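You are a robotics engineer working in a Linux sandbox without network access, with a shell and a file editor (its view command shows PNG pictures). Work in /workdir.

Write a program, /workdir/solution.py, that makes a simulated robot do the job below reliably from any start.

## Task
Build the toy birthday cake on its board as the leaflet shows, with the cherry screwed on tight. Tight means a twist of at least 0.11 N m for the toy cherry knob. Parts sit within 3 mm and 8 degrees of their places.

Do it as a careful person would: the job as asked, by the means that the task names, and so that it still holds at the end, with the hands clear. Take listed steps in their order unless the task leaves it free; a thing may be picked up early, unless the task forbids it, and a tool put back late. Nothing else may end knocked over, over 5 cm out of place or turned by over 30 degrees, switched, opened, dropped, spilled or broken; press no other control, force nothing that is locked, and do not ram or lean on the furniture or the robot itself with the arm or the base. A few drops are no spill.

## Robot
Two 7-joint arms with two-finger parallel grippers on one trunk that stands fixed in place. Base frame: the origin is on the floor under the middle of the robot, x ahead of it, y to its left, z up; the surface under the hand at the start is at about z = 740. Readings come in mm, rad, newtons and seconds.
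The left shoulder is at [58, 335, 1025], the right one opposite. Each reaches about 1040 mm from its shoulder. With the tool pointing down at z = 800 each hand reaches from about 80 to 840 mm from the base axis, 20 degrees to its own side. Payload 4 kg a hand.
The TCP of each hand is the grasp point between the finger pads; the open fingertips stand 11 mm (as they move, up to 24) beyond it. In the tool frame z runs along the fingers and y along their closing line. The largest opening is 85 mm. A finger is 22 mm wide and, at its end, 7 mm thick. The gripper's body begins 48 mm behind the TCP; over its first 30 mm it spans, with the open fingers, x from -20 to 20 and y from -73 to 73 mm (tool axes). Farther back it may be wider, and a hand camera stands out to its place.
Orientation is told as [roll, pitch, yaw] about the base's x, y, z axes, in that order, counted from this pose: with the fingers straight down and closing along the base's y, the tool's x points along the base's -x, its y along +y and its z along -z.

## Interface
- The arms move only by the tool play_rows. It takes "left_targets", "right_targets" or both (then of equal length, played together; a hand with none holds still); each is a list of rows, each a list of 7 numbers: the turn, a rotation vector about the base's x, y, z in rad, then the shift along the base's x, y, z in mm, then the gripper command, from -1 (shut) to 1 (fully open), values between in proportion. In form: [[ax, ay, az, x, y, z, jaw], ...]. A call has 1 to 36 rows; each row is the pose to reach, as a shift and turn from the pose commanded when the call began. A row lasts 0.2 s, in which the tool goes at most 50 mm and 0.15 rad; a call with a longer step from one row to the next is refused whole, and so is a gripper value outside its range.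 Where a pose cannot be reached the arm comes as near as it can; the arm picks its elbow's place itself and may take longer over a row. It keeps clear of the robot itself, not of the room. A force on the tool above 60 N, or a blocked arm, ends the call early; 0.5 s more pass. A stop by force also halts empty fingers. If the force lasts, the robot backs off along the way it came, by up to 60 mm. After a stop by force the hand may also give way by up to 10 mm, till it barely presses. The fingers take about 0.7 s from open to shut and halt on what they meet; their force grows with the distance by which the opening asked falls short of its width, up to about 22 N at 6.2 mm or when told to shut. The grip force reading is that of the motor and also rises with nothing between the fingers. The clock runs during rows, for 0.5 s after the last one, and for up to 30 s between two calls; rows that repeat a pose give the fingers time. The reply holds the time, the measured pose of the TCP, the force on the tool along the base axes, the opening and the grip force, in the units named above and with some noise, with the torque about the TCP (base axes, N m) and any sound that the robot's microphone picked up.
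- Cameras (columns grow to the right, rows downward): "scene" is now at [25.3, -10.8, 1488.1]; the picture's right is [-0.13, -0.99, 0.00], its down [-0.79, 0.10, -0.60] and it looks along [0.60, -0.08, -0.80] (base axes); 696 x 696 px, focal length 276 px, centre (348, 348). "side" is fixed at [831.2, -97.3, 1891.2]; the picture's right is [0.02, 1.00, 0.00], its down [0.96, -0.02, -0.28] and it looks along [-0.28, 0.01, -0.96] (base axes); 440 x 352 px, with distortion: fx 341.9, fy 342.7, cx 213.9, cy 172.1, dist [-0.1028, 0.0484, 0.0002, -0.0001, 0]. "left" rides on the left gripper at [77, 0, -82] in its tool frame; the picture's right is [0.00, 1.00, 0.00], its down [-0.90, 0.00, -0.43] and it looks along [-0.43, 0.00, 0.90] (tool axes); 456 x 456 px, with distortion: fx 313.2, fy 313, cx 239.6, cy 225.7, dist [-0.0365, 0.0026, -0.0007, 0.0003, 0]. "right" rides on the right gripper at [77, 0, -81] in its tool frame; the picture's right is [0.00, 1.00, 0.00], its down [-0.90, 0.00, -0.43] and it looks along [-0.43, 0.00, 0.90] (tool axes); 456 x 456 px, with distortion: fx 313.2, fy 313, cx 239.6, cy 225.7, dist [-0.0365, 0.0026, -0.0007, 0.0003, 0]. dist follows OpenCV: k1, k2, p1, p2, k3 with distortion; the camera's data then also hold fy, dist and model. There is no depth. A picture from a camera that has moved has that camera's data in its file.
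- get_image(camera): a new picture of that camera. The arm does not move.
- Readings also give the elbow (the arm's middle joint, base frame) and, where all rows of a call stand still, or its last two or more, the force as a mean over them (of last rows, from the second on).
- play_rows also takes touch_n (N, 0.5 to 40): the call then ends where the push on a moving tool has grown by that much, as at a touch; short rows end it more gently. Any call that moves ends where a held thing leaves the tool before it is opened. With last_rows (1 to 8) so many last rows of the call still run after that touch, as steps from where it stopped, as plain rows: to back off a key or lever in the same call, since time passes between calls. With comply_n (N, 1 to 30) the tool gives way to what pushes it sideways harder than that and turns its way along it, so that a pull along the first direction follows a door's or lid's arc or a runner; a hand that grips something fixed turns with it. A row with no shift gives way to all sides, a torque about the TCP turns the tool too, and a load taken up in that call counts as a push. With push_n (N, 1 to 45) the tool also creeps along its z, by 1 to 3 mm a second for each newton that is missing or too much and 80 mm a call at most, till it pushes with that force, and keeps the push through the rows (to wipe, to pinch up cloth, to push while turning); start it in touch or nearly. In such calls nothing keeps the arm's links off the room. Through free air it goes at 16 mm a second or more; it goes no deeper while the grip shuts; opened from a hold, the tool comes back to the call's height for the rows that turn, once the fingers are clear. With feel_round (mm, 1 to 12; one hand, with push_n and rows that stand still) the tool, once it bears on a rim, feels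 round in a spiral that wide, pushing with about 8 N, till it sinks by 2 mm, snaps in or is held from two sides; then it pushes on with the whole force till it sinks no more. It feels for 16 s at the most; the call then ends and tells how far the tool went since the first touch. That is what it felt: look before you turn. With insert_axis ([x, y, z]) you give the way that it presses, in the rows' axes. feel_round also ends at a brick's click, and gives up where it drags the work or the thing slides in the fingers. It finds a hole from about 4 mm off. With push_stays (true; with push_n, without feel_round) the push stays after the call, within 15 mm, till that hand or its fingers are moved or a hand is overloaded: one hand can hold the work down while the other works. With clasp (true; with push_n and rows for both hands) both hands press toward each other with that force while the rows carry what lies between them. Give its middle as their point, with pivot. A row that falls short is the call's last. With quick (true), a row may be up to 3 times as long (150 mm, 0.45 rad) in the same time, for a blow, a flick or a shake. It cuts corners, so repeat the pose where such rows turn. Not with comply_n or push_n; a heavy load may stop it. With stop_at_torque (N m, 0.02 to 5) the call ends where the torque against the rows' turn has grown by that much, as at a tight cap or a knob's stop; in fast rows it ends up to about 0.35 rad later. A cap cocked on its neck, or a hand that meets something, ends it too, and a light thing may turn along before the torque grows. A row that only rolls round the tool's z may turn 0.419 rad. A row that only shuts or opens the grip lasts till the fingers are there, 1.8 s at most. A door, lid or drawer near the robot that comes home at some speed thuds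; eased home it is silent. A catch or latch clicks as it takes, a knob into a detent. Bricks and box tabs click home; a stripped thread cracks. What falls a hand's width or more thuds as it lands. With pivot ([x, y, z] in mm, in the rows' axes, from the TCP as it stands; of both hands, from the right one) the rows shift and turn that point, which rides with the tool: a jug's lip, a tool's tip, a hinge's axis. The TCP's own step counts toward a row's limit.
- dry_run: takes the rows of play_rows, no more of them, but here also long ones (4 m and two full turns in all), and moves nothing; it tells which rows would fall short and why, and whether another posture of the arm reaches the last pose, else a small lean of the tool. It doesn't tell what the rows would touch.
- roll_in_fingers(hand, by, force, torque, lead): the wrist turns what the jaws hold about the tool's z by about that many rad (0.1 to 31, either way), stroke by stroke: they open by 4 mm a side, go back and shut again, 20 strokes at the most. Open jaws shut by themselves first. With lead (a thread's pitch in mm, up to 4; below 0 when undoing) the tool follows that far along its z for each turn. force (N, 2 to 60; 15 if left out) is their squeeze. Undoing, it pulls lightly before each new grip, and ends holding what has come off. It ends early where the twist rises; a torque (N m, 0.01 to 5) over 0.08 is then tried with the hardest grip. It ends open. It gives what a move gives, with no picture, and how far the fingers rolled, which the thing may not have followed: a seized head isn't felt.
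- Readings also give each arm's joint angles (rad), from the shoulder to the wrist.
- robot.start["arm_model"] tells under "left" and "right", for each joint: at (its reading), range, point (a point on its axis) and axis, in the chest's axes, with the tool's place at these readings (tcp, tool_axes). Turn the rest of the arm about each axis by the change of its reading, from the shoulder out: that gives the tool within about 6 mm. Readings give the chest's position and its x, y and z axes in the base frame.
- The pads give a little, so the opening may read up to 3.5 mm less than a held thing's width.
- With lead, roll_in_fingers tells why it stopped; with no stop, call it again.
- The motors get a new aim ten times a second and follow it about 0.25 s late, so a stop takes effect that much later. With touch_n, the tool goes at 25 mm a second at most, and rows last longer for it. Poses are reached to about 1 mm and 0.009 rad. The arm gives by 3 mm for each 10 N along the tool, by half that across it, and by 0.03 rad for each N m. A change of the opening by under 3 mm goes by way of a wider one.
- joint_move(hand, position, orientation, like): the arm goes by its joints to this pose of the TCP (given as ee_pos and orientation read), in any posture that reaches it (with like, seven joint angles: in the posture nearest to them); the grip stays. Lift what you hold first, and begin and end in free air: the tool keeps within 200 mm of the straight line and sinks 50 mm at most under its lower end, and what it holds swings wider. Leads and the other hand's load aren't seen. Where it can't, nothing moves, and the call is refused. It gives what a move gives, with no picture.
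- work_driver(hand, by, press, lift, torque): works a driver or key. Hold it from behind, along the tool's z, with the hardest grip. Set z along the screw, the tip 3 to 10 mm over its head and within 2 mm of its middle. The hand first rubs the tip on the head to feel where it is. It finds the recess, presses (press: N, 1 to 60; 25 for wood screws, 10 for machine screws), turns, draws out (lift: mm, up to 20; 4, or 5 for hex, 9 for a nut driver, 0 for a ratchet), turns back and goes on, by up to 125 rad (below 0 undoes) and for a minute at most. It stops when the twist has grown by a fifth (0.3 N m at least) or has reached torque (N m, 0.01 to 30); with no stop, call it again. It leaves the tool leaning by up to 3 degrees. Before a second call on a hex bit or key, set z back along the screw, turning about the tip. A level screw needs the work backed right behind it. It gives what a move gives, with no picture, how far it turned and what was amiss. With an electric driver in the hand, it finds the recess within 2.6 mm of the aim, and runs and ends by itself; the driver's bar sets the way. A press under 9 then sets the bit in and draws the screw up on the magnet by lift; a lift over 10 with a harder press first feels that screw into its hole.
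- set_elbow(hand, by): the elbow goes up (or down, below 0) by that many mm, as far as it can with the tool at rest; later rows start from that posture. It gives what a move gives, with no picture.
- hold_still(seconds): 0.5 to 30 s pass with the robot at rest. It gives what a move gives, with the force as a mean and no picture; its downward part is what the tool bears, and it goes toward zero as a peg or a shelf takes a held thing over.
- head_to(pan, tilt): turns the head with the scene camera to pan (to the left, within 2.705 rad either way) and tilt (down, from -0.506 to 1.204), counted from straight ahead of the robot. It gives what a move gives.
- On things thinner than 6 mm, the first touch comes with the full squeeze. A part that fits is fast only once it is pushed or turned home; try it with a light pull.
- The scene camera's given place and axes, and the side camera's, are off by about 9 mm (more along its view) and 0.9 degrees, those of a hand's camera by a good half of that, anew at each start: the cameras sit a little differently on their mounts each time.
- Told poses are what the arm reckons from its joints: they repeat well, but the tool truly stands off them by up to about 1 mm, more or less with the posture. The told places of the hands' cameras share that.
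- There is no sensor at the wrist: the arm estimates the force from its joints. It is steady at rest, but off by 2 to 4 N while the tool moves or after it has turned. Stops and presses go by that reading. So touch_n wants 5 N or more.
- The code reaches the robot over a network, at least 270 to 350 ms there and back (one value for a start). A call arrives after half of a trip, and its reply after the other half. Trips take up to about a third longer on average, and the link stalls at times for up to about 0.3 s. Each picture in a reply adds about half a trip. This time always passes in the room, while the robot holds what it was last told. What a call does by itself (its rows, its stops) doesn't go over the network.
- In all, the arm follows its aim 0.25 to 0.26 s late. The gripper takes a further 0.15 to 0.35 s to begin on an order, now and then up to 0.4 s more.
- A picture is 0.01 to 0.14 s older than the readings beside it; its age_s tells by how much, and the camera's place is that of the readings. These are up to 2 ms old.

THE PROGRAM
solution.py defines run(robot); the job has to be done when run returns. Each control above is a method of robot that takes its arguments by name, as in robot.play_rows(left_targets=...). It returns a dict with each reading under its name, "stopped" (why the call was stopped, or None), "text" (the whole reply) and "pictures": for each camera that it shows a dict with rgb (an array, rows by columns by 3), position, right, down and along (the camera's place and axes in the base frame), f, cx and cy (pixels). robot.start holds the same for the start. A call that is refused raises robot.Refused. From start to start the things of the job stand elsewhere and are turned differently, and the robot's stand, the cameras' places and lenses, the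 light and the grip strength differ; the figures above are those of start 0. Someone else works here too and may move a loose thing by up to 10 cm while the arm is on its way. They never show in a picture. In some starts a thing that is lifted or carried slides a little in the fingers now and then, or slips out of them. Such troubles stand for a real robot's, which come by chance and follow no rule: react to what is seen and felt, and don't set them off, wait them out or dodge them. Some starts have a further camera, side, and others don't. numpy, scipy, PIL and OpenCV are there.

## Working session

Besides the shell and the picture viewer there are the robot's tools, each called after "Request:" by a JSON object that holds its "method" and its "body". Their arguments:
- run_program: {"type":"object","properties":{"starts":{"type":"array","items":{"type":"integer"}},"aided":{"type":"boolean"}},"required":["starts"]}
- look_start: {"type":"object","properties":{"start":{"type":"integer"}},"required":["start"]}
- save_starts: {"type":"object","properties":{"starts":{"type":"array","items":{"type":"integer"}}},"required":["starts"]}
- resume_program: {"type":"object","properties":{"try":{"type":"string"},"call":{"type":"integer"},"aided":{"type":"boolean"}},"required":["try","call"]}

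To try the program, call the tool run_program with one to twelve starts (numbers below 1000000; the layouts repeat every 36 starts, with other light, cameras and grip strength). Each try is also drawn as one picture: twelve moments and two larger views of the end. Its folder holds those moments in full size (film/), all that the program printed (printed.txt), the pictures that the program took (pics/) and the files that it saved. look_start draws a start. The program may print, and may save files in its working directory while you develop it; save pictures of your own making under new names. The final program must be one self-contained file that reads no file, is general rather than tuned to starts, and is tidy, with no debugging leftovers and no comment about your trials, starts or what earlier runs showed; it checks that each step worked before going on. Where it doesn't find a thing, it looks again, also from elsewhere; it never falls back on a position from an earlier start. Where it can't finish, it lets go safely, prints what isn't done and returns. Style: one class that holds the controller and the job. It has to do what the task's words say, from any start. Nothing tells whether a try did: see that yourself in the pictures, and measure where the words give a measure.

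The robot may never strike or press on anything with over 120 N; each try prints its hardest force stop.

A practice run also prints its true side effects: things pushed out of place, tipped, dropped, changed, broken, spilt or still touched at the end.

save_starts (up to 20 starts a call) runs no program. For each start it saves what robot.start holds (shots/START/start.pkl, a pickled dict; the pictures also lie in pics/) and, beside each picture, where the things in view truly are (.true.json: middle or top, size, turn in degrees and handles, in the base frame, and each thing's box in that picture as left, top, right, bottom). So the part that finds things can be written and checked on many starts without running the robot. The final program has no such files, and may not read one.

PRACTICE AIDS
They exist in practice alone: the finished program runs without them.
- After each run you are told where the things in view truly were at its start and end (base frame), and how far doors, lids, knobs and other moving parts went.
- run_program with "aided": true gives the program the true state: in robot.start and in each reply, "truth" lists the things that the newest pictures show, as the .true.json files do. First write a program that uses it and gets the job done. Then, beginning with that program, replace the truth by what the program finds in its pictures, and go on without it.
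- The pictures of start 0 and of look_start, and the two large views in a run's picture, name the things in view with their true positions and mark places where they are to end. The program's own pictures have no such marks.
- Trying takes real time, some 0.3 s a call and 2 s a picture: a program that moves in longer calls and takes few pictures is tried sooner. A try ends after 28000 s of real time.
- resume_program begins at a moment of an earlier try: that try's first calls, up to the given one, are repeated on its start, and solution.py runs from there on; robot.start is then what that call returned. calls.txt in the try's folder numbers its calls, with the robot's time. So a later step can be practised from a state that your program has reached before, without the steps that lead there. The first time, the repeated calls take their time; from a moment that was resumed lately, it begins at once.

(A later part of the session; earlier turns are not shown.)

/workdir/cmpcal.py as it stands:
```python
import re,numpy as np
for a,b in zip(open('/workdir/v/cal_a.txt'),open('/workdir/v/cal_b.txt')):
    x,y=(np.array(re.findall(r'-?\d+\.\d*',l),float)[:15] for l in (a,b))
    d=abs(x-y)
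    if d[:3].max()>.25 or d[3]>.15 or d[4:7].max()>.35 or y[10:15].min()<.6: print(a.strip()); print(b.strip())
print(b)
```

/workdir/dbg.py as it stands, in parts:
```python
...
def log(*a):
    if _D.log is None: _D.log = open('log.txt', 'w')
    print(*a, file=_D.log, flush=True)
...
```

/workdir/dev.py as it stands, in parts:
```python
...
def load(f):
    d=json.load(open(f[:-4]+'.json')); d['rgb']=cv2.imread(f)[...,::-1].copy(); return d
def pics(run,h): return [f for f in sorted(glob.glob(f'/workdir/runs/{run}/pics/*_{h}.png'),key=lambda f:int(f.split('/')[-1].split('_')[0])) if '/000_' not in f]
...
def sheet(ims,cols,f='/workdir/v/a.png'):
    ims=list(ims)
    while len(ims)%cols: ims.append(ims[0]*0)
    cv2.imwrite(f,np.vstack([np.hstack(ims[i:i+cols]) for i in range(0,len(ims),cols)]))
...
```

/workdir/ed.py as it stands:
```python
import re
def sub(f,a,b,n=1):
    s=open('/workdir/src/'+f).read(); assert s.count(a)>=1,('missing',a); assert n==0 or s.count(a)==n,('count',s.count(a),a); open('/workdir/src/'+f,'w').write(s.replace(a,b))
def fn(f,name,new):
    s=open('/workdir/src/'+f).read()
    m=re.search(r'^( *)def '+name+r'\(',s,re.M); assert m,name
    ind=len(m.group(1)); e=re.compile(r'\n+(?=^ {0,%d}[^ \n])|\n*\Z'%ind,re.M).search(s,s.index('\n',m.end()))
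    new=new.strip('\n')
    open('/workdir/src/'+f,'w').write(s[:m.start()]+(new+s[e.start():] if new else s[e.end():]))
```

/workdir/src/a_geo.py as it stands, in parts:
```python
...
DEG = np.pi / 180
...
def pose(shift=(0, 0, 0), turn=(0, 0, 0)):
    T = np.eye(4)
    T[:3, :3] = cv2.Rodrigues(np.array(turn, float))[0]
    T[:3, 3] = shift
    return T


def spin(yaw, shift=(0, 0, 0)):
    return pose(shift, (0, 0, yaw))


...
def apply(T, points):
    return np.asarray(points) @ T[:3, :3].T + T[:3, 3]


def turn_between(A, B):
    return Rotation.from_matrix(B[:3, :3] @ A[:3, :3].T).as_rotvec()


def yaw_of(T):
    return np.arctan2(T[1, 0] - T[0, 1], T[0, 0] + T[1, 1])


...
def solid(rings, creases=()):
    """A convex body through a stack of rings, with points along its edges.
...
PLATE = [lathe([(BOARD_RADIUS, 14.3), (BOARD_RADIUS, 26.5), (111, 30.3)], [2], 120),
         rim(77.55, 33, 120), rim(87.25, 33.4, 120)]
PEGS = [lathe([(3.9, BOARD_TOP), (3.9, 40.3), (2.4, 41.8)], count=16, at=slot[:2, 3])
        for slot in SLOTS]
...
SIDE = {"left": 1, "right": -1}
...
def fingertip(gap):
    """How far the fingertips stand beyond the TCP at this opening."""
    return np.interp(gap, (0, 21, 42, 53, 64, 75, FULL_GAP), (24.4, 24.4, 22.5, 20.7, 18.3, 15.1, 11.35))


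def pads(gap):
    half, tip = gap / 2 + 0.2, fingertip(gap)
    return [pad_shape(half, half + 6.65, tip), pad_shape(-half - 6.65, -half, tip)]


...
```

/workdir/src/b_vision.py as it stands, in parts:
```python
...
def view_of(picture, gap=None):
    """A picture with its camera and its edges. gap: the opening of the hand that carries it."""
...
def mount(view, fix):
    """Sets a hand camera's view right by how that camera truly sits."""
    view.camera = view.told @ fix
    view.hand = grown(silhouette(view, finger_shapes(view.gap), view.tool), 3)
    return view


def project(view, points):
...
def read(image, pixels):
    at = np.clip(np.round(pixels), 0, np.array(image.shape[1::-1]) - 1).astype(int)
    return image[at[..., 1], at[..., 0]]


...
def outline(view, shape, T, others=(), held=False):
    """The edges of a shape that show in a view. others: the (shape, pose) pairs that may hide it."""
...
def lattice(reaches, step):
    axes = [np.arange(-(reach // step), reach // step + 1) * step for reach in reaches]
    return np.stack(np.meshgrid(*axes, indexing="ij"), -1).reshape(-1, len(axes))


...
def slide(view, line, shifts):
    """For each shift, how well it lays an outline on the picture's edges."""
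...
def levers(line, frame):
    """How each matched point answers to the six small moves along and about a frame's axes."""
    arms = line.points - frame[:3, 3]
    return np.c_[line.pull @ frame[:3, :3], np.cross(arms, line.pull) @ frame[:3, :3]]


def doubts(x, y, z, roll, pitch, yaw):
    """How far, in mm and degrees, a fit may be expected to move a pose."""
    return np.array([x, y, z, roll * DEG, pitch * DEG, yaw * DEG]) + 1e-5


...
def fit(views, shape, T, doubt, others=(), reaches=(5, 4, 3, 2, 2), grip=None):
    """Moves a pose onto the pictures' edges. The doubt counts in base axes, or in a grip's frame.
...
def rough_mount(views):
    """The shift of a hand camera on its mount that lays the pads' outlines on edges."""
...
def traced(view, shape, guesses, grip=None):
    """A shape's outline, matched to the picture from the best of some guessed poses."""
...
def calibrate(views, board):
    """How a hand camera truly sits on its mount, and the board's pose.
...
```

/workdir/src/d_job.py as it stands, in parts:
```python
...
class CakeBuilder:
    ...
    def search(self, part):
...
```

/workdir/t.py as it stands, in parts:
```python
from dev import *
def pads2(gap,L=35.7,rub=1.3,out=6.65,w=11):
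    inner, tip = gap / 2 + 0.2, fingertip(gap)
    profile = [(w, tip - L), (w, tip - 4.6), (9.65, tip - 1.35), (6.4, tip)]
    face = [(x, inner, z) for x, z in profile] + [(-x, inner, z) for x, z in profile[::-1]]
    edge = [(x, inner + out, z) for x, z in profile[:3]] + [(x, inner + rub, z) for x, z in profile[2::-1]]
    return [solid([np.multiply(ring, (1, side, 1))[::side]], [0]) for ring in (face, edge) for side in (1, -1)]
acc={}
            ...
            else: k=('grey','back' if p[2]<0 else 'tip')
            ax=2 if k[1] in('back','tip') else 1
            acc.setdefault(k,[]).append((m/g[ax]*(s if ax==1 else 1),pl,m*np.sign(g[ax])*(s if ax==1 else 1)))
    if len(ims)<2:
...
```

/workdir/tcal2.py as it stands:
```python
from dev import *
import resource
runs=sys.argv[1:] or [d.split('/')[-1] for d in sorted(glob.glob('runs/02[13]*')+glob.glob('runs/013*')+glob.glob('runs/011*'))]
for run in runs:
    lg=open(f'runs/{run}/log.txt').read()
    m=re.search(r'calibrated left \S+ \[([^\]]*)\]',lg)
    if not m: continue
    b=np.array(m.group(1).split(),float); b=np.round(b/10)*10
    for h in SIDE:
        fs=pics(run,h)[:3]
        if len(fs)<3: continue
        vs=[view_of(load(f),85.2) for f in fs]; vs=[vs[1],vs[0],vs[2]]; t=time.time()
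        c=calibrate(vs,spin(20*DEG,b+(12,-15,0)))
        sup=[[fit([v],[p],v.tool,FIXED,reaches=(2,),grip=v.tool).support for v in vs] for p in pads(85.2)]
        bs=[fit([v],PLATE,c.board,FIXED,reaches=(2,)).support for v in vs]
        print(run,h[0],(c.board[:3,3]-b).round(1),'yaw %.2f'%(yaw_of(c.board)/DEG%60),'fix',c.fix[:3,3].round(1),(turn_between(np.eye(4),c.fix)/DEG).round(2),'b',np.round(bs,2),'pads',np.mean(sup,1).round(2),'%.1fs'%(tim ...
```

View /workdir/v/a.png

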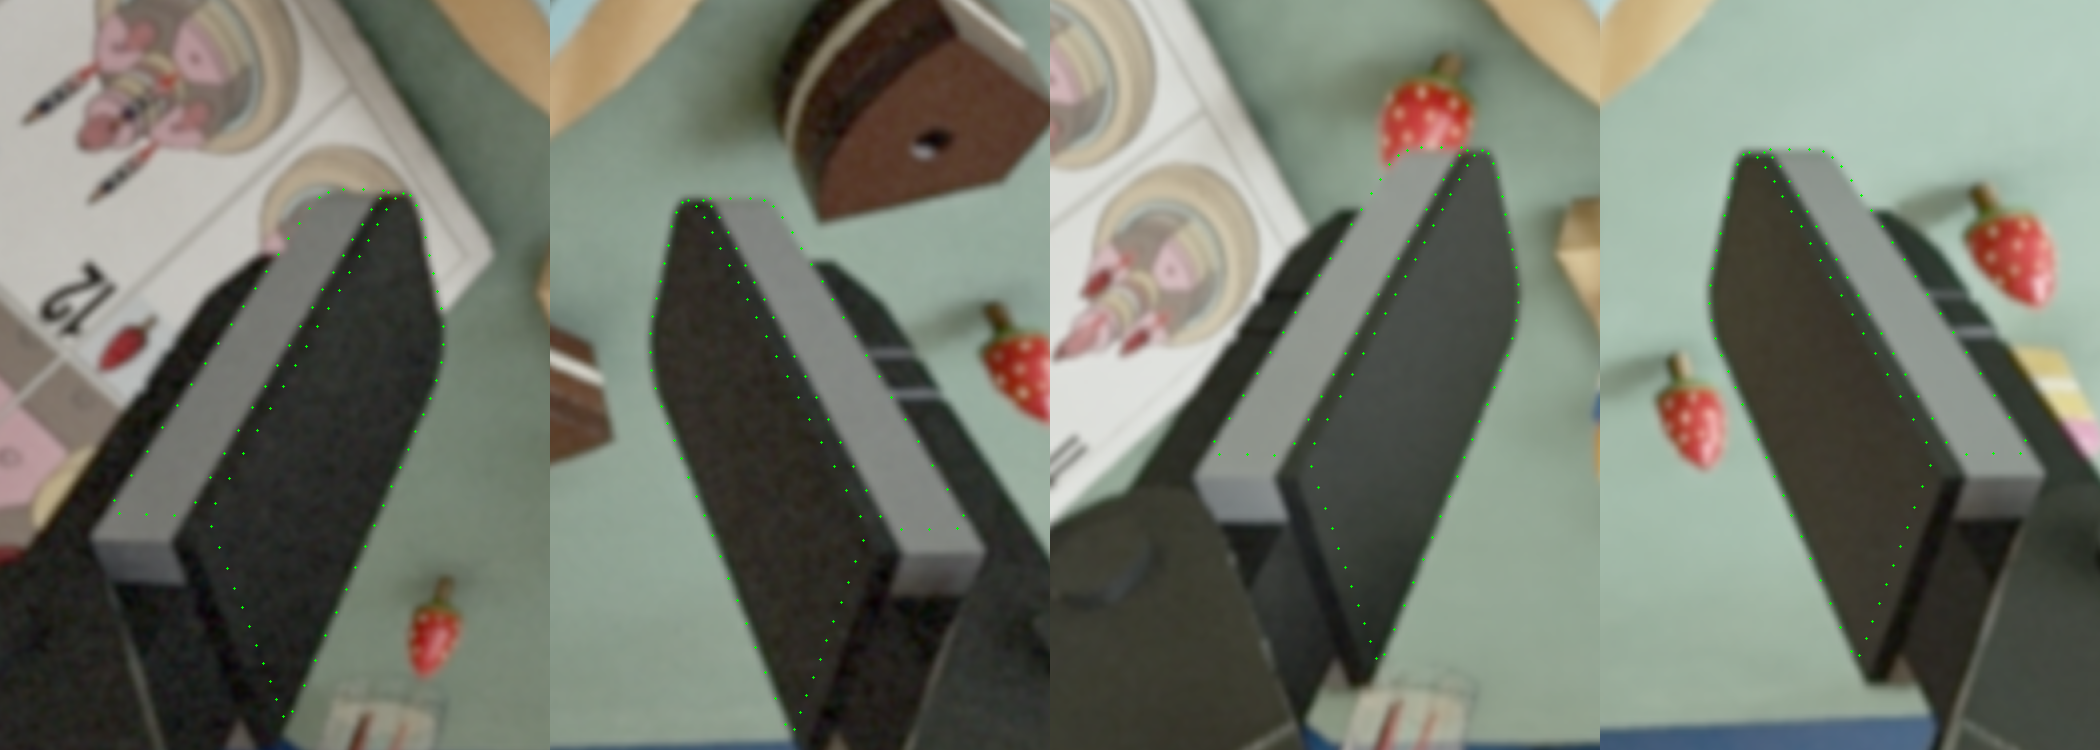

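```bash
cd /workdir && python3 - <<'EOF'
s=open('t.py').read()
s=s.replace("L=35.7,rub=1.3","L=37.6,rub=1.35")
s=s.replace("    return [solid([np.multiply(ring, (1, side, 1))[::side]], [0]) for ring in (face, edge)","    back=[(w,inner+out,tip-L),(w,inner+rub,tip-L),(7.5,inner+rub,tip-L),(7.5,inner+out,tip-L)]\n    return [solid([np.multiply(ring, (1, side, 1))[::side]], [0]) for ring in (face, edge,back)")
s=s.replace("            ax=2 if k[1] in('back','tip') else 1","            ax=2 if k[1] in('back','tip') else 1\n            if k==('grey','back') and p[0]<9: k=('grey','step'); ax=0")
s=s.replace("y<1.31","y<1.36")
open('t.py','w').write(s)
EOF
OMP_NUM_THREADS=1 python3 t.py
```

```text
('grey', 'back') 612 mm [0.06 0.16 0.25] px 0.52 plain 0.94
('grey', 'step') 315 mm [-0.31 -0.18 -0.  ] px -0.45 plain 0.76
('grey', 'tip') 324 mm [-0.47 -0.28 -0.09] px -0.48 plain 0.95
('inner', 'back') 1386 mm [0.09 0.31 0.5 ] px 0.68 plain 0.81
('inner', 'bottom') 1620 mm [-0.    0.05  0.12] px 0.14 plain 0.99
('inner', 'round+1') 432 mm [-0.16  0.04  0.55] px 0.08 plain 0.98
('inner', 'round-1') 432 mm [-0.09 -0.02  0.03] px -0.06 plain 0.99
('inner', 'tip') 648 mm [-0.1   0.05  0.18] px 0.06 plain 0.99
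('inner', 'top') 1620 mm [-0.18 -0.08 -0.01] px -0.23 plain 0.71
('outer', 'long') 1707 mm [-0.11 -0.04  0.02] px -0.10 plain 0.98
('outer', 'round') 414 mm [-0.32 -0.12  0.12] px -0.22 plain 0.81
('rubber', 'long') 1728 mm [-0.06  0.02  0.1 ] px 0.06 plain 0.99
('rubber', 'round') 432 mm [-0.16  0.01  0.19] px 0.02 plain 0.96
```

```bash
cd /workdir && cat > e1.py <<'EOF'
from ed import *
V='b_vision.py'; G='a_geo.py'
fn(G,'pad_shape','')
fn(G,'pads','''def pads(gap):
    """The faces of the finger pads that a hand's camera sees."""
    inner, tip = gap / 2 + 0.2, fingertip(gap)
    profile = [(7.3, tip - 37.45), (11, tip - 37.45), (11, tip - 4.6), (9.65, tip - 1.4), (6.4, tip)]
    rubber = [(x, inner, z) for x, z in profile[1:]] + [(-x, inner, z) for x, z in profile[:0:-1]]
    metal = [[(x, inner + 6.62, z) for x, z in strip] + [(x, inner + 1.35, z) for x, z in strip[::-1]]
             for strip in (profile[:2], profile[1:4])]
    return [solid([np.multiply(face, (1, side, 1))[::side]], [0])
            for face in [rubber] + metal for side in (1, -1)]
''')
fn(V,'rough_mount','''def rough_mount(views):
    """The shift of a hand camera on its mount that lays the pads on the edges that all views share."""
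    shared = ndimage.gaussian_filter(np.median([view.edges for view in views], 0), (0, 1.2, 1.2))
    view, fix = Record(**{**vars(views[0]), "edges": shared}), np.eye(4)
    for reaches, step in (((18, 18, 28), 1), ((2, 2, 3), 0.3)):
        view.camera, shifts = view.told @ fix, lattice(reaches, step)
        line = outline(view, pads(view.gap), view.tool, held=True)
        fix = fix @ pose(shifts[slide(view, line, -shifts @ view.told[:3, :3].T).argmax()])
    return fix
''')
EOF
python3 e1.py; sed -i 's/for p in pads(85.2)\]/for p in (pads(85.2)[0::2],pads(85.2)[1::2])]/; s/fit(\[v\],\[p\],/fit([v],p,/' tcal2.py; OMP_NUM_THREADS=1 timeout 550 python3 tcal2.py > v/cal_b.txt; python3 cmpcal.py
```

```text
011_start1 r [ 0.3 -1.  -0.2] yaw 30.02 fix [-1.9  5.5  0.7] [-0.64 -0.22 -0.25] b [0.7  0.71 0.69] pads [0.76 0.75] 2.3s 566
011_start1 r [ 0.2 -1.   0.1] yaw 30.03 fix [-1.9  5.4  0.3] [-0.68 -0.23 -0.24] b [0.7  0.71 0.69] pads [0.84 0.88] 1.7s 182
011_start13 r [-0.  -0.2 -1.4] yaw 31.12 fix [-3.5  3.8  0.1] [-0.45  1.1  -0.89] b [0.82 0.67 0.71] pads [0.68 0.79] 2.3s 566
011_start13 r [-0.4 -0.1 -0. ] yaw 30.15 fix [-1.7  4.6 -1.4] [-0.42  0.72  0.02] b [0.84 0.69 0.73] pads [0.92 0.93] 2.0s 183
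011_start22 r [-0.  -1.   0.2] yaw 30.39 fix [ 2.6  6.  -7.3] [-0.39  0.39 -0.31] b [0.6  0.65 0.68] pads [0.8  0.74] 2.1s 566
011_start22 r [-0.  -1.   0.4] yaw 30.23 fix [ 2.9  5.8 -7.4] [-0.44  0.34 -0.15] b [0.6  0.66 0.68] pads [0.86 0.83] 1.8s 183
013_start1 r [ 0.4 -0.8 -0.4] yaw 30.05 fix [-1.8  5.5  0.8] [-0.65 -0.26 -0.24] b [0.71 0.71 0.69] pads [0.78 0.75] 2.4s 566
013_start1 r [ 0.3 -0.8  0. ] yaw 30.07 fix [-1.8  5.4  0.3] [-0.69 -0.26 -0.23] b [0.7  0.7  0.68] pads [0.83 0.86] 1.9s 183
013_start4 r [-0.1 -0.8 -1.4] yaw 30.16 fix [ 3.4  5.9 -1.2] [ 0.37  0.2  -0.08] b [0.68 0.74 0.71] pads [0.81 0.81] 2.4s 566
013_start4 r [-0.2 -0.8 -1.1] yaw 30.10 fix [ 3.5  5.8 -1.5] [ 0.33  0.17 -0.02] b [0.68 0.74 0.7 ] pads [0.85 0.84] 1.7s 183
013_start5 r [-0.5  0.7  0.1] yaw 30.24 fix [ 5.6 -5.6 -0.2] [ 0.25 -0.   -0.5 ] b [0.82 0.76 0.74] pads [0.78 0.76] 2.5s 566
013_start5 r [-0.5  0.7  0.2] yaw 30.06 fix [ 5.9 -5.5 -0.3] [ 0.25 -0.07 -0.32] b [0.81 0.74 0.73] pads [0.92 0.89] 1.8s 186
021_start7 l [-0.6  1.5  0.1] yaw 30.64 fix [1.3 3.6 1.7] [-0.69  0.32 -0.13] b [0.87 0.82 0.78] pads [0.8  0.72] 2.6s 566
021_start7 l [-0.5  1.6 -0.4] yaw 30.20 fix [2.1 3.4 2.3] [-0.7   0.15  0.3 ] b [0.87 0.82 0.78] pads [0.93 0.92] 1.7s 188
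021_start7 r [ 0.6  0.6 -0.1] yaw 30.27 fix [ 1.4  2.1 -6.6] [-0.24 -0.29 -0.05] b [0.73 0.73 0.67] pads [0.8  0.77] 2.6s 566
021_start7 r [0.5 0.6 0.2] yaw 30.18 fix [ 1.6  2.1 -6.9] [-0.27 -0.32  0.04] b [0.72 0.73 0.66] pads [0.85 0.84] 1.7s 188
023_start18 l [ 0.5 -1.7 -0.3] yaw 31.66 fix [ -0.9   1.6 -16.1] [ 0.06  0.98 -0.65] b [0.72 0.7  0.63] pads [0.58 0.39] 2.6s 566
023_start18 l [ 1.3 -1.3 -2.8] yaw 30.59 fix [  1.6  -0.1 -13. ] [-0.02  0.47  0.53] b [0.54 0.53 0.54] pads [0.76 0.72] 1.6s 189
023_start20 l [-0.4  0.4  0.2] yaw 30.11 fix [-2.2 -1.5  1. ] [-0.03  0.3  -0.06] b [0.67 0.78 0.67] pads [0.76 0.75] 2.6s 566
023_start20 l [-0.5  0.5  0.5] yaw 30.14 fix [-2.3 -1.4  0.7] [-0.04  0.33 -0.12] b [0.67 0.78 0.67] pads [0.85 0.85] 1.6s 189
023_start27 l [-0.2 -0.4 -0.4] yaw 29.44 fix [ 4.3 -2.3  2.9] [-0.52 -0.9   0.25] b [0.62 0.76 0.6 ] pads [0.78 0.54] 2.6s 566
023_start27 l [-0.6 -0.1  1. ] yaw 30.22 fix [ 2.6 -1.6  1.3] [-0.52 -0.55 -0.63] b [0.65 0.79 0.65] pads [0.84 0.82] 1.5s 189
023_start27 r [-1.1 -1.2  0.4] yaw 29.65 fix [ 2.7 -2.6  1.4] [-0.01  0.03  0.34] b [0.86 0.78 0.79] pads [0.79 0.8 ] 2.7s 566
023_start27 r [-1.  -1.2  0.2] yaw 29.80 fix [ 2.4 -2.6  1.6] [-0.    0.08  0.19] b [0.85 0.77 0.78] pads [0.9 0.9] 1.5s 189
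023_start29 r [0.3 0.3 0.7] yaw 29.93 fix [-4.  -1.4  6.4] [-0.28 -0.09  0.07] b [0.67 0.72 0.65] pads [0.8 0.8] 1.5s 189
```

```bash
cd /workdir && head -16 runs/023_start18/log.txt | cut -c1-200; for f in $(ls runs/023_start18/pics/*_left.json | sed -n 2,4p); do cat $f | tr -d '\n ' | cut -c1-420; echo; done; cat > t.py <<'EOF'
from dev import *
for run,h in (('023_start18','left'),('023_start18','right'),('023_start27','left'),('021_start9','left')):
    vs=[view_of(load(f),85.2) for f in pics(run,h)[:8]]; vs=[vs[1],vs[0]]+vs[2:]
    c=calibrate(vs[:3],spin(20*DEG,(620,-100,740))); print(run,h,c.board[:3,3])
    for v in vs:
        mount(v,c.fix); f=fit([v],PLATE+PEGS,c.board,doubts(3,3,3,0,0,1)); g=fit([v],PLATE+PEGS,c.board,doubts(3,3,3,2,2,1)); p=fit([v],pads(85.2),v.tool,doubts(3,3,3,2,2,2),grip=v.tool)
        print('  %.2f seen %.2f'%(f.support,f.seen),f.pose[:3,3],'%.1f'%(yaw_of(f.pose)/DEG),'| %.2f'%g.support,g.pose[:3,3],turn_between(c.board,g.pose)/DEG,'| pads %.2f'%p.support,(inv(v.tool)@p.pose)[:3,3],turn_between(np.eye(4),inv(v.tool)@p.pose)/DEG)
EOF
OMP_NUM_THREADS=1 python3 t.py
```

```text
  swing left [ 330.  450. 1050.] [0.5 0.4 0.5] None
  swing right [ 330. -450. 1050.] [-0.1 -0.4 -0.1] None
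      . 21.8 l 22 [649.8 -28.9 916.3] e [-0.1 -0.6 -0.7] F [1.6 1.1 0.5] Tz -0.14 gap 85.2 f 0.1
      . 23.4 l 4 [649.8 -28.9 916.3] e [-0.8 -0.6 -0.6] F [ 2.   1.5 -0.1] Tz -0.1 gap 85.2 f 0.1
      pic p1 left 85.2
      . 28.6 l 19 [614.1 -88.4 993.3] e [-0.3  0.2  0.1] F [ 5.1  1.6 -1.1] Tz -0.13 gap 85.2 f 0.1
      . 30.2 l 4 [614.1 -88.4 993.3] e [-0.2  0.3  0.1] F [ 4.6  1.6 -0.5] Tz -0.09 gap 85.2 f 0.0
      pic p2 left 85.2
      . 35.3 l 19 [ 566.6 -139.1  916.3] e [-0.1 -0.3 -0.9] F [-0.8  1.8  1.8] Tz 0.03 gap 85.2 f 0.0
      . 36.9 l 4 [ 566.6 -139.1  916.3] e [ 0.1 -0.3 -0.3] F [-0.4  0.7  0.9] Tz -0.01 gap 85.2 f 0.1
      pic p3 left 85.2
calibrated left 0.6303131525218486 [ 620.5 -101.7  739.7] 31.712118530281558 [ -1.    1.6 -16. ]
      . 43.4 l 13 [ 689.3  127.1 1009.6] e [-0.9 -0.3  0.2] F [ 0.8  0.4 -0.5] Tz -0.03 gap 85.2 f 0.1
      . 45.0 l 4 [ 689.3  127.1 1009.6] e [0.3 0.2 0.1] F [ 0.7  0.7 -0.2] Tz 0.07 gap 85.2 f 0.0
      pic p4 left 85.2
      . 48.6 l 11 [ 492.6   24.  1034.1] e [-0.3  0.2 -0.7] F [3.2 0.7 0.5] Tz 0.0 gap 85.2 f 0.0
{"position":[660.2,62.1,971.1],"right":[0.9922,-0.1241,0.0035],"down":[-0.0967,-0.7552,0.6482],"along":[-0.0778,-0.6436,-0.7615],"f":313.2,"cx":239.6,"cy":225.7,"fy":313.0,"dist":[-0.0365,0.0026,-0.0007,0.0003,0],"model":"radial","age_s":0.019}

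{"position":[642.2,-108.9,1094.8],"right":[-0.5993,-0.8005,-0.0003],"down":[-0.8005,0.5993,0.0081],"along":[-0.0063,0.0051,-1.0],"f":313.2,"cx":239.6,"cy":225.7,"fy":313.0,"dist":[-0.0365,0.0026,-0.0007,0.0003,0],"model":"radial","age_s":0.039}

{"position":[482.5,-175.1,971.6],"right":[-0.3968,0.9179,-0.0007],"down":[0.6978,0.3022,0.6494],"along":[0.5963,0.2573,-0.7604],"f":313.2,"cx":239.6,"cy":225.7,"fy":313.0,"dist":[-0.0365,0.0026,-0.0007,0.0003,0],"model":"radial","age_s":0.049}

023_start18 left [ 621.34 -101.31  737.18]
  0.74 seen 0.98 [ 622.29 -101.93  736.42] 30.4 | 0.79 [ 622.47 -101.86  736.34] [ 0.9  -1.47 -0.58] | pads 0.87 [ 0.64  0.02 -0.65] [ 0.06  0.49 -0.04]
  0.80 seen 1.00 [ 620.34 -102.51  735.98] 30.4 | 0.81 [ 620.38 -102.15  736.37] [ 0.33  0.03 -0.18] | pads 0.93 [ 0.61 -0.01 -0.69] [ 0.19  0.32 -0.02]
  0.70 seen 1.00 [ 621.88 -100.03  736.06] 30.7 | 0.70 [ 621.91 -100.    736.1 ] [-0.15 -0.03  0.02] | pads 0.87 [ 0.59 -0.08 -0.6 ] [ 0.13  0.46 -0.08]
  0.00 seen 0.00 [ 621.34 -101.31  737.18] 30.6 | 0.00 [ 621.34 -101.31  737.18] [0. 0. 0.] | pads 0.89 [ 0.63 -0.06 -0.55] [ 0.07  0.63 -0.08]
  0.84 seen 0.69 [ 622.08 -100.76  737.13] 30.5 | 0.85 [ 622.26 -100.76  737.07] [ 0.18 -0.64 -0.13] | pads 0.88 [ 0.64  0.01 -0.68] [ 0.03  0.39 -0.08]
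  0.73 seen 0.34 [ 624.03 -100.97  736.43] 30.6 | 0.66 [ 621.84 -102.97  737.23] [-2.02  2.59  0.02] | pads 0.90 [ 0.58  0.01 -0.75] [ 0.04  0.34 -0.06]
  0.00 seen 0.00 [ 621.34 -101.31  737.18] 30.6 | 0.00 [ 621.34 -101.31  737.18] [0. 0. 0.] | pads 0.85 [ 0.7   0.   -0.73] [ 0.02  0.52 -0.13]
  0.00 seen 0.00 [ 621.34 -101.31  737.18] 30.6 | 0.00 [ 621.34 -101.31  737.18] [0. 0. 0.] | pads 0.88 [ 0.6   0.02 -0.74] [ 0.1   0.31 -0.06]
023_start18 right [ 619.93 -100.77  740.28]
  0.72 seen 1.00 [ 619.89 -100.48  740.08] 30.4 | 0.75 [ 619.92 -100.44  740.1 ] [ 1.13 -1.05 -0.31] | pads 0.85 [ 0.09 -0.   -0.02] [ 0.07  0.23 -0.04]
  0.74 seen 1.00 [ 619.97 -100.7   740.88] 30.2 | 0.76 [ 620.17 -100.81  740.58] [-0.19 -0.16  0.03] | pads 0.88 [ 0.01 -0.04  0.03] [ 0.06  0.06 -0.  ]
  0.70 seen 1.00 [ 619.7  -100.81  739.85] 30.2 | 0.71 [ 619.75 -100.68  739.68] [ 0.18 -0.23 -0.  ] | pads 0.88 [-0.    0.01 -0.03] [ 0.17 -0.03  0.14]
  0.90 seen 0.24 [ 619.98 -101.65  738.39] 30.2 | 0.92 [ 620.05 -101.05  740.32] [ 1.47 -0.9  -0.  ] | pads 0.93 [-0.03 -0.05 -0.12] [ 0.11 -0.15  0.05]
  0.73 seen 0.95 [ 619.31 -100.45  739.97] 29.6 | 0.73 [ 619.44 -100.35  739.8 ] [ 0.57 -0.45 -0.38] | pads 0.86 [ 0.02  0.01 -0.1 ] [ 0.19 -0.07  0.08]
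  0.77 seen 0.60 [ 620.23 -100.67  741.15] 29.7 | 0.78 [ 620.39 -100.66  741.24] [ 0.21 -0.35 -0.4 ] | pads 0.85 [ 0.06  0.02 -0.08] [0.07 0.07 0.01]
  0.00 seen 0.00 [ 619.93 -100.77  740.28] 30.1 | 0.00 [ 619.93 -100.77  740.28] [0. 0. 0.] | pads 0.92 [ 0.02  0.02 -0.04] [0.08 0.01 0.03]
  0.46 seen 0.19 [ 620.04 -103.09  741.15] 30.1 | 0.59 [ 619.55 -104.73  736.69] [-3.02  1.12  0.01] | pads 0.92 [ 0.01 -0.   -0.06] [ 0.03 -0.03 -0.02]
023_start27 left [ 619.43 -100.13  740.97]
  0.66 seen 1.00 [ 619.25 -100.23  740.62] 30.2 | 0.70 [ 619.34 -100.13  740.7 ] [ 1.06 -1.22 -0.59] | pads 0.81 [-0.01  0.1  -0.05] [-0.05 -0.07  0.06]
  0.78 seen 1.00 [619.44 -99.85 741.48] 29.9 | 0.78 [619.42 -99.78 741.54] [ 0.06  0.05 -0.25] | pads 0.84 [ 0.04 -0.03 -0.05] [ 0.05 -0.11  0.07]
  0.65 seen 1.00 [ 619.54 -100.19  740.58] 30.6 | 0.65 [ 619.46 -100.22  740.68] [-0.07  0.09  0.39] | pads 0.83 [-0.   -0.01  0.04] [0.   0.05 0.01]
  0.00 seen 0.00 [ 619.43 -100.13  740.97] 30.2 | 0.00 [ 619.43 -100.13  740.97] [0. 0. 0.] | pads 0.83 [ 0.05 -0.    0.07] [0.   0.22 0.04]
  0.74 seen 0.64 [619.15 -99.97 740.69] 30.3 | 0.76 [619.25 -99.88 740.88] [ 0.4  -0.47 -0.03] | pads 0.84 [-0.02  0.07 -0.07] [-0.01 -0.12  0.16]
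  0.74 seen 0.33 [619.49 -99.06 741.9 ] 30.0 | 0.75 [619.9  -99.29 740.9 ] [-0.11 -0.77 -0.25] | pads 0.82 [ 0.01  0.04 -0.09] [-0.01 -0.08  0.11]
  0.00 seen 0.00 [ 619.43 -100.13  740.97] 30.2 | 0.00 [ 619.43 -100.13  740.97] [0. 0. 0.] | pads 0.77 [ 0.07  0.03 -0.12] [0.02 0.   0.09]
  0.00 seen 0.00 [ 619.43 -100.13  740.97] 30.2 | 0.00 [ 619.43 -100.13  740.97] [0. 0. 0.] | pads 0.79 [ 0.04  0.05 -0.08] [-0.01 -0.05  0.04]
021_start9 left [ 619.38 -100.57  740.13]
  0.76 seen 1.00 [ 619.33 -100.62  740.01] 30.1 | 0.78 [ 619.4  -100.54  740.12] [ 1.18 -1.08 -0.28] | pads 0.85 [0.07 0.07 0.04] [-0.04  0.24  0.08]
  0.84 seen 1.00 [ 619.41 -100.48  740.3 ] 30.3 | 0.84 [ 619.38 -100.41  740.37] [ 0.07  0.13 -0.  ] | pads 0.94 [ 0.02 -0.03  0.01] [0.08 0.1  0.03]
  0.73 seen 1.00 [ 619.4  -100.59  740.07] 30.3 | 0.73 [ 619.48 -100.53  739.92] [ 0.08 -0.13  0.02] | pads 0.89 [ 0.05 -0.    0.04] [0.08 0.19 0.04]
  0.00 seen 0.00 [ 619.38 -100.57  740.13] 30.2 | 0.00 [ 619.38 -100.57  740.13] [0. 0. 0.] | pads 0.89 [ 0.01 -0.    0.08] [-0.03  0.22 -0.05]
  0.83 seen 0.69 [ 619.26 -100.3   739.64] 30.3 | 0.85 [ 619.31 -100.17  739.65] [ 0.52 -0.46  0.08] | pads 0.90 [ 0.03  0.02 -0.02] [-0.12  0.1  -0.06]
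  0.77 seen 0.35 [ 620.23 -100.37  740.16] 30.2 | 0.77 [ 620.29 -100.53  740.02] [-0.17 -0.16  0.01] | pads 0.92 [ 0.03  0.02 -0.04] [-0.07  0.15 -0.05]
  0.00 seen 0.00 [ 619.38 -100.57  740.13] 30.2 | 0.00 [ 619.38 -100.57  740.13] [0. 0. 0.] | pads 0.88 [ 0.05 -0.   -0.08] [-0.05  0.12 -0.06]
  0.00 seen 0.00 [ 619.38 -100.57  740.13] 30.2 | 0.00 [ 619.38 -100.57  740.13] [0. 0. 0.] | pads 0.88 [0.03 0.01 0.02] [ 0.04  0.16 -0.05]
```

```bash
cd /workdir && cat > t.py <<'EOF'
from dev import *
def cal2(views,c,free):
    fix,board=c.fix,c.board; f0=views[0].focal.copy(); c0=views[0].centre.copy(); x=np.zeros(3)
    for it in range(4):
        S=np.diag(np.r_[doubts(5,5,5,0,0,2),doubts(4,4,4,2,2,2),np.array(free)+1e-7]**-2); P=np.zeros(15); rr=[]
        for v in views:
            bl=traced(v,PLATE+PEGS,[board]); pl=traced(v,pads(85.2),[v.tool],v.tool)
            for line,T in ((bl,board),(pl,v.tool)):
                off=line.pixels-project(v,apply(T,line.own))
                J=np.c_[levers(line,board)*(line is bl),-levers(line,v.camera),((line.pixels-v.centre)*line.normals).sum(1),line.normals]
                r=line.misses+(off*line.normals).sum(1); rr.append(np.sqrt(np.average(r**2,weights=line.weights)))
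                S+=J.T*line.weights@J; P+=J.T@(line.weights*r)
        s=np.linalg.solve(S,P); board,fix=board@pose(s[:3],s[3:6]),fix@pose(s[6:9],s[9:12]); x+=s[12:]
        for v in views: v.focal=f0*(1+x[0]); v.centre=c0+x[1:]; mount(v,fix)
    for v in views: v.focal=f0; v.centre=c0; mount(v,c.fix)
    return 'z %.1f yaw %.1f f %.2f%% c %s rms %.2f'%(board[2,3],yaw_of(board)/DEG,x[0]*100,x[1:].round(1),np.mean(rr))
for run in ('023_start18','023_start27','021_start9','013_start4','013_start3','023_start26','023_start17'):
  for h in SIDE:
    lg=open(f'runs/{run}/log.txt').read()
    b=np.round(np.array(re.search(r'calibrated left \S+ \[([^\]]*)\]',lg).group(1).split(),float)/10)*10
    vs=[view_of(load(f),85.2) for f in pics(run,h)[:3]]; vs=[vs[1],vs[0]]+vs[2:]
    c=calibrate(vs,spin(20*DEG,b)); print(run,h[0],vs[0].focal,vs[0].centre,'|',cal2(vs,c,(0,0,0)),'|',cal2(vs,c,(.02,0,0)),'|',cal2(vs,c,(.02,5,5)))
EOF
OMP_NUM_THREADS=1 python3 t.py
```

```text
023_start18 l [313.2 313. ] [239.6 225.7] | z 737.1 yaw 30.8 f -0.00% c [-0. -0.] rms 0.92 | z 741.2 yaw 30.6 f -3.13% c [-0. -0.] rms 0.48 | z 741.6 yaw 30.4 f -2.64% c [ -0.4 -10.2] rms 0.40
023_start18 r [313.2 313. ] [239.6 225.7] | z 740.3 yaw 30.1 f -0.00% c [-0.  0.] rms 0.45 | z 740.4 yaw 30.1 f -0.08% c [-0.  0.] rms 0.44 | z 740.4 yaw 30.1 f -0.28% c [-0.9  2.5] rms 0.45
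023_start27 l [313.2 313. ] [239.6 225.7] | z 740.9 yaw 30.2 f 0.00% c [-0.  0.] rms 0.43 | z 740.9 yaw 30.2 f 0.03% c [-0.  0.] rms 0.43 | z 740.9 yaw 30.2 f -0.47% c [-1.1  5. ] rms 0.42
023_start27 r [313.2 313. ] [239.6 225.7] | z 740.2 yaw 29.8 f -0.00% c [-0. -0.] rms 0.39 | z 740.7 yaw 29.8 f -0.31% c [-0.  0.] rms 0.37 | z 740.7 yaw 29.7 f -0.47% c [-1.5  2.2] rms 0.37
021_start9 l [313.2 313. ] [239.6 225.7] | z 740.1 yaw 30.2 f -0.00% c [0. 0.] rms 0.35 | z 740.2 yaw 30.2 f -0.02% c [0. 0.] rms 0.35 | z 740.1 yaw 30.3 f -0.23% c [0.3 2.8] rms 0.35
021_start9 r [313.2 313. ] [239.6 225.7] | z 740.3 yaw 29.8 f 0.00% c [-0.  0.] rms 0.41 | z 740.1 yaw 29.8 f 0.11% c [-0.  0.] rms 0.41 | z 740.0 yaw 29.9 f -0.23% c [0.1 5.1] rms 0.42
013_start4 l [313.2 313. ] [239.6 225.7] | z 740.6 yaw 30.2 f -0.00% c [ 0. -0.] rms 0.37 | z 741.1 yaw 30.2 f -0.41% c [ 0. -0.] rms 0.35 | z 741.1 yaw 30.2 f -0.36% c [ 0.7 -0.6] rms 0.35
013_start4 r [313.2 313. ] [239.6 225.7] | z 738.9 yaw 30.1 f 0.00% c [-0.  0.] rms 0.42 | z 738.7 yaw 30.0 f 0.14% c [0. 0.] rms 0.42 | z 738.7 yaw 30.1 f -0.06% c [0.  2.6] rms 0.42
013_start3 l [313.2 313. ] [239.6 225.7] | z 739.1 yaw 30.0 f -0.00% c [-0.  0.] rms 0.37 | z 739.2 yaw 30.0 f -0.03% c [-0.  0.] rms 0.37 | z 739.0 yaw 30.0 f -0.40% c [-0.3  5.6] rms 0.37
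013_start3 r [313.2 313. ] [239.6 225.7] | z 740.3 yaw 29.5 f 0.00% c [0. 0.] rms 0.43 | z 740.0 yaw 29.5 f 0.20% c [0. 0.] rms 0.42 | z 740.1 yaw 29.5 f 0.06% c [1.8 1.9] rms 0.43
023_start26 l [313.2 313. ] [239.6 225.7] | z 740.9 yaw 30.5 f -0.00% c [ 0. -0.] rms 0.35 | z 741.4 yaw 30.5 f -0.29% c [0. 0.] rms 0.34 | z 741.3 yaw 30.6 f -0.51% c [0.7 3.3] rms 0.35
023_start26 r [313.2 313. ] [239.6 225.7] | z 739.9 yaw 30.1 f 0.00% c [0. 0.] rms 0.38 | z 739.9 yaw 30.1 f 0.00% c [0. 0.] rms 0.38 | z 739.8 yaw 30.1 f -0.31% c [0.2 4. ] rms 0.37
023_start17 l [313.2 313. ] [239.6 225.7] | z 740.6 yaw 30.1 f -0.00% c [-0. -0.] rms 0.36 | z 741.0 yaw 30.0 f -0.29% c [-0.  0.] rms 0.35 | z 741.0 yaw 30.0 f -0.49% c [-1.   2.6] rms 0.35
023_start17 r [313.2 313. ] [239.6 225.7] | z 740.8 yaw 30.0 f 0.00% c [-0.  0.] rms 0.37 | z 740.3 yaw 30.0 f 0.38% c [-0.  0.] rms 0.36 | z 740.3 yaw 29.9 f 0.07% c [-0.5  3.7] rms 0.35
```

```bash
cd /workdir && awk '/pic p/{h=$3} /^=====/{print} /hold p|confirm p|seated p| board p|left [0-9-]/{if(h=="left")print h, $0}' runs/023_start18/log.txt | grep -v "pic p" | cut -c1-150 | head -50; cat > t.py <<'EOF'
from dev import *
run,h='023_start18','left'
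vs=[view_of(load(f),85.2) for f in pics(run,h)[:3]]; vs=[vs[1],vs[0]]+vs[2:]
r=rough_mount(vs); print(r[:3,3])
ims=[cv2.resize(load(pics(run,h)[1])['rgb'][...,::-1],None,fx=2,fy=2,interpolation=cv2.INTER_CUBIC),cv2.resize(load(pics('023_start17',h)[1])['rgb'][...,::-1],None,fx=2,fy=2,interpolation=cv2.INTER_CUBIC)]
sheet(ims,2)
EOF
OMP_NUM_THREADS=1 python3 t.py
```

```text
left calibrated left 0.6303131525218486 [ 620.5 -101.7  739.7] 31.712118530281558 [ -1.    1.6 -16. ]
===== chocolate slice 123.7
===== chocolate slice 175.7
left   confirm p20 sup 0.49 bel 0.48 seen 1.00 [ 4.9  0.4 -0. ]
left   confirm p43 sup 0.63 bel 0.62 seen 1.00 [ 0.9 -1.5  0. ]
left   hold p44 0.41 [ 0.8 -0.1 -0. ] -0.1 0.79 [ 2.5 -0.4  1. ] -1.9 SLIPPED
left   board p44 sup 0.39 seen 0.50 [-0.2  0.7  0.1] sup 0.55 seen 0.50 [ 1.7  2.9 -0.4]
left   hold p47 0.79 [ 0.1 -0.1 -0.1] -0.0 0.79 [ 0.1 -0.1 -0.2] -0.1 
left   board p47 sup 0.40 seen 0.49 [ 0.5  0.1 -0.1] sup 0.58 seen 0.49 [ 1.3  1.3 -0.3]
left   left 10.4 SNAG [0. 0.]
left   left 1.9  [1.3 0. ]
left   seated p48 sup 0.68 bel 0.66 seen 0.86 [ 0.8 -0.2 -0. ] lean 0.0 | sup 0.75 bel 0.73 seen 0.86 [ 2.   1.  -1.1] lean 2.5 |
===== chocolate slice 520.1
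===== pink slice 573.4
===== pink slice 606.1
left   confirm p55 sup 0.87 bel 0.87 seen 1.00 [-0.5  5.3 -0. ]
left   hold p56 0.62 [-0.   0.2  0. ] 0.4 0.80 [-1.2 -0.5  2.9] 0.6 SLIPPED
left   board p56 sup 0.35 seen 0.62 [ 0.3  0.1 -0.2] sup 0.58 seen 0.63 [-1.1  2.7 -0.3]
left   left 26.1 SNAG [0. 0.]
left   left 23.1 SNAG [1.3 0. ]
left   left 23.0 SNAG [2.6 0. ]
left   left 23.9 SNAG [1.3 1.3]
left   left 24.5 SNAG [ 1.3 -1.3]
left   left 24.7 SNAG [4.1 0. ]
left   left 21.7 SNAG [-1.5  0. ]
left   left 22.1 SNAG [-2.8  0. ]
left   left 20.0 SNAG [-1.5  1.3]
left   left 18.6 SNAG [-0.2  1.3]
left   left 17.6 SNAG [-0.2  2.6]
left   hold p59 0.17 [0.  0.2 0. ] 0.0 0.84 [-3.6  0.1 11.7] -31.5 SLIPPED
left   board p59 sup 0.34 seen 0.60 [ 0.1  0.1 -0.2] sup 0.58 seen 0.62 [-1.3  2.8 -0.5]
left   hold p62 0.88 [ 0.1 -0.1 -0.1] -0.1 0.90 [ 0.5 -0.1 -0.4] -1.2 
===== pink slice 952.4
===== core 1004.0
===== sponge disc 1057.4
===== jam disc 1096.3
===== cream disc 1133.4
===== sponge disc 1171.3
===== icing disc 1249.0
===== cherry 1282.4
[  2.    0.3 -12.3]
```

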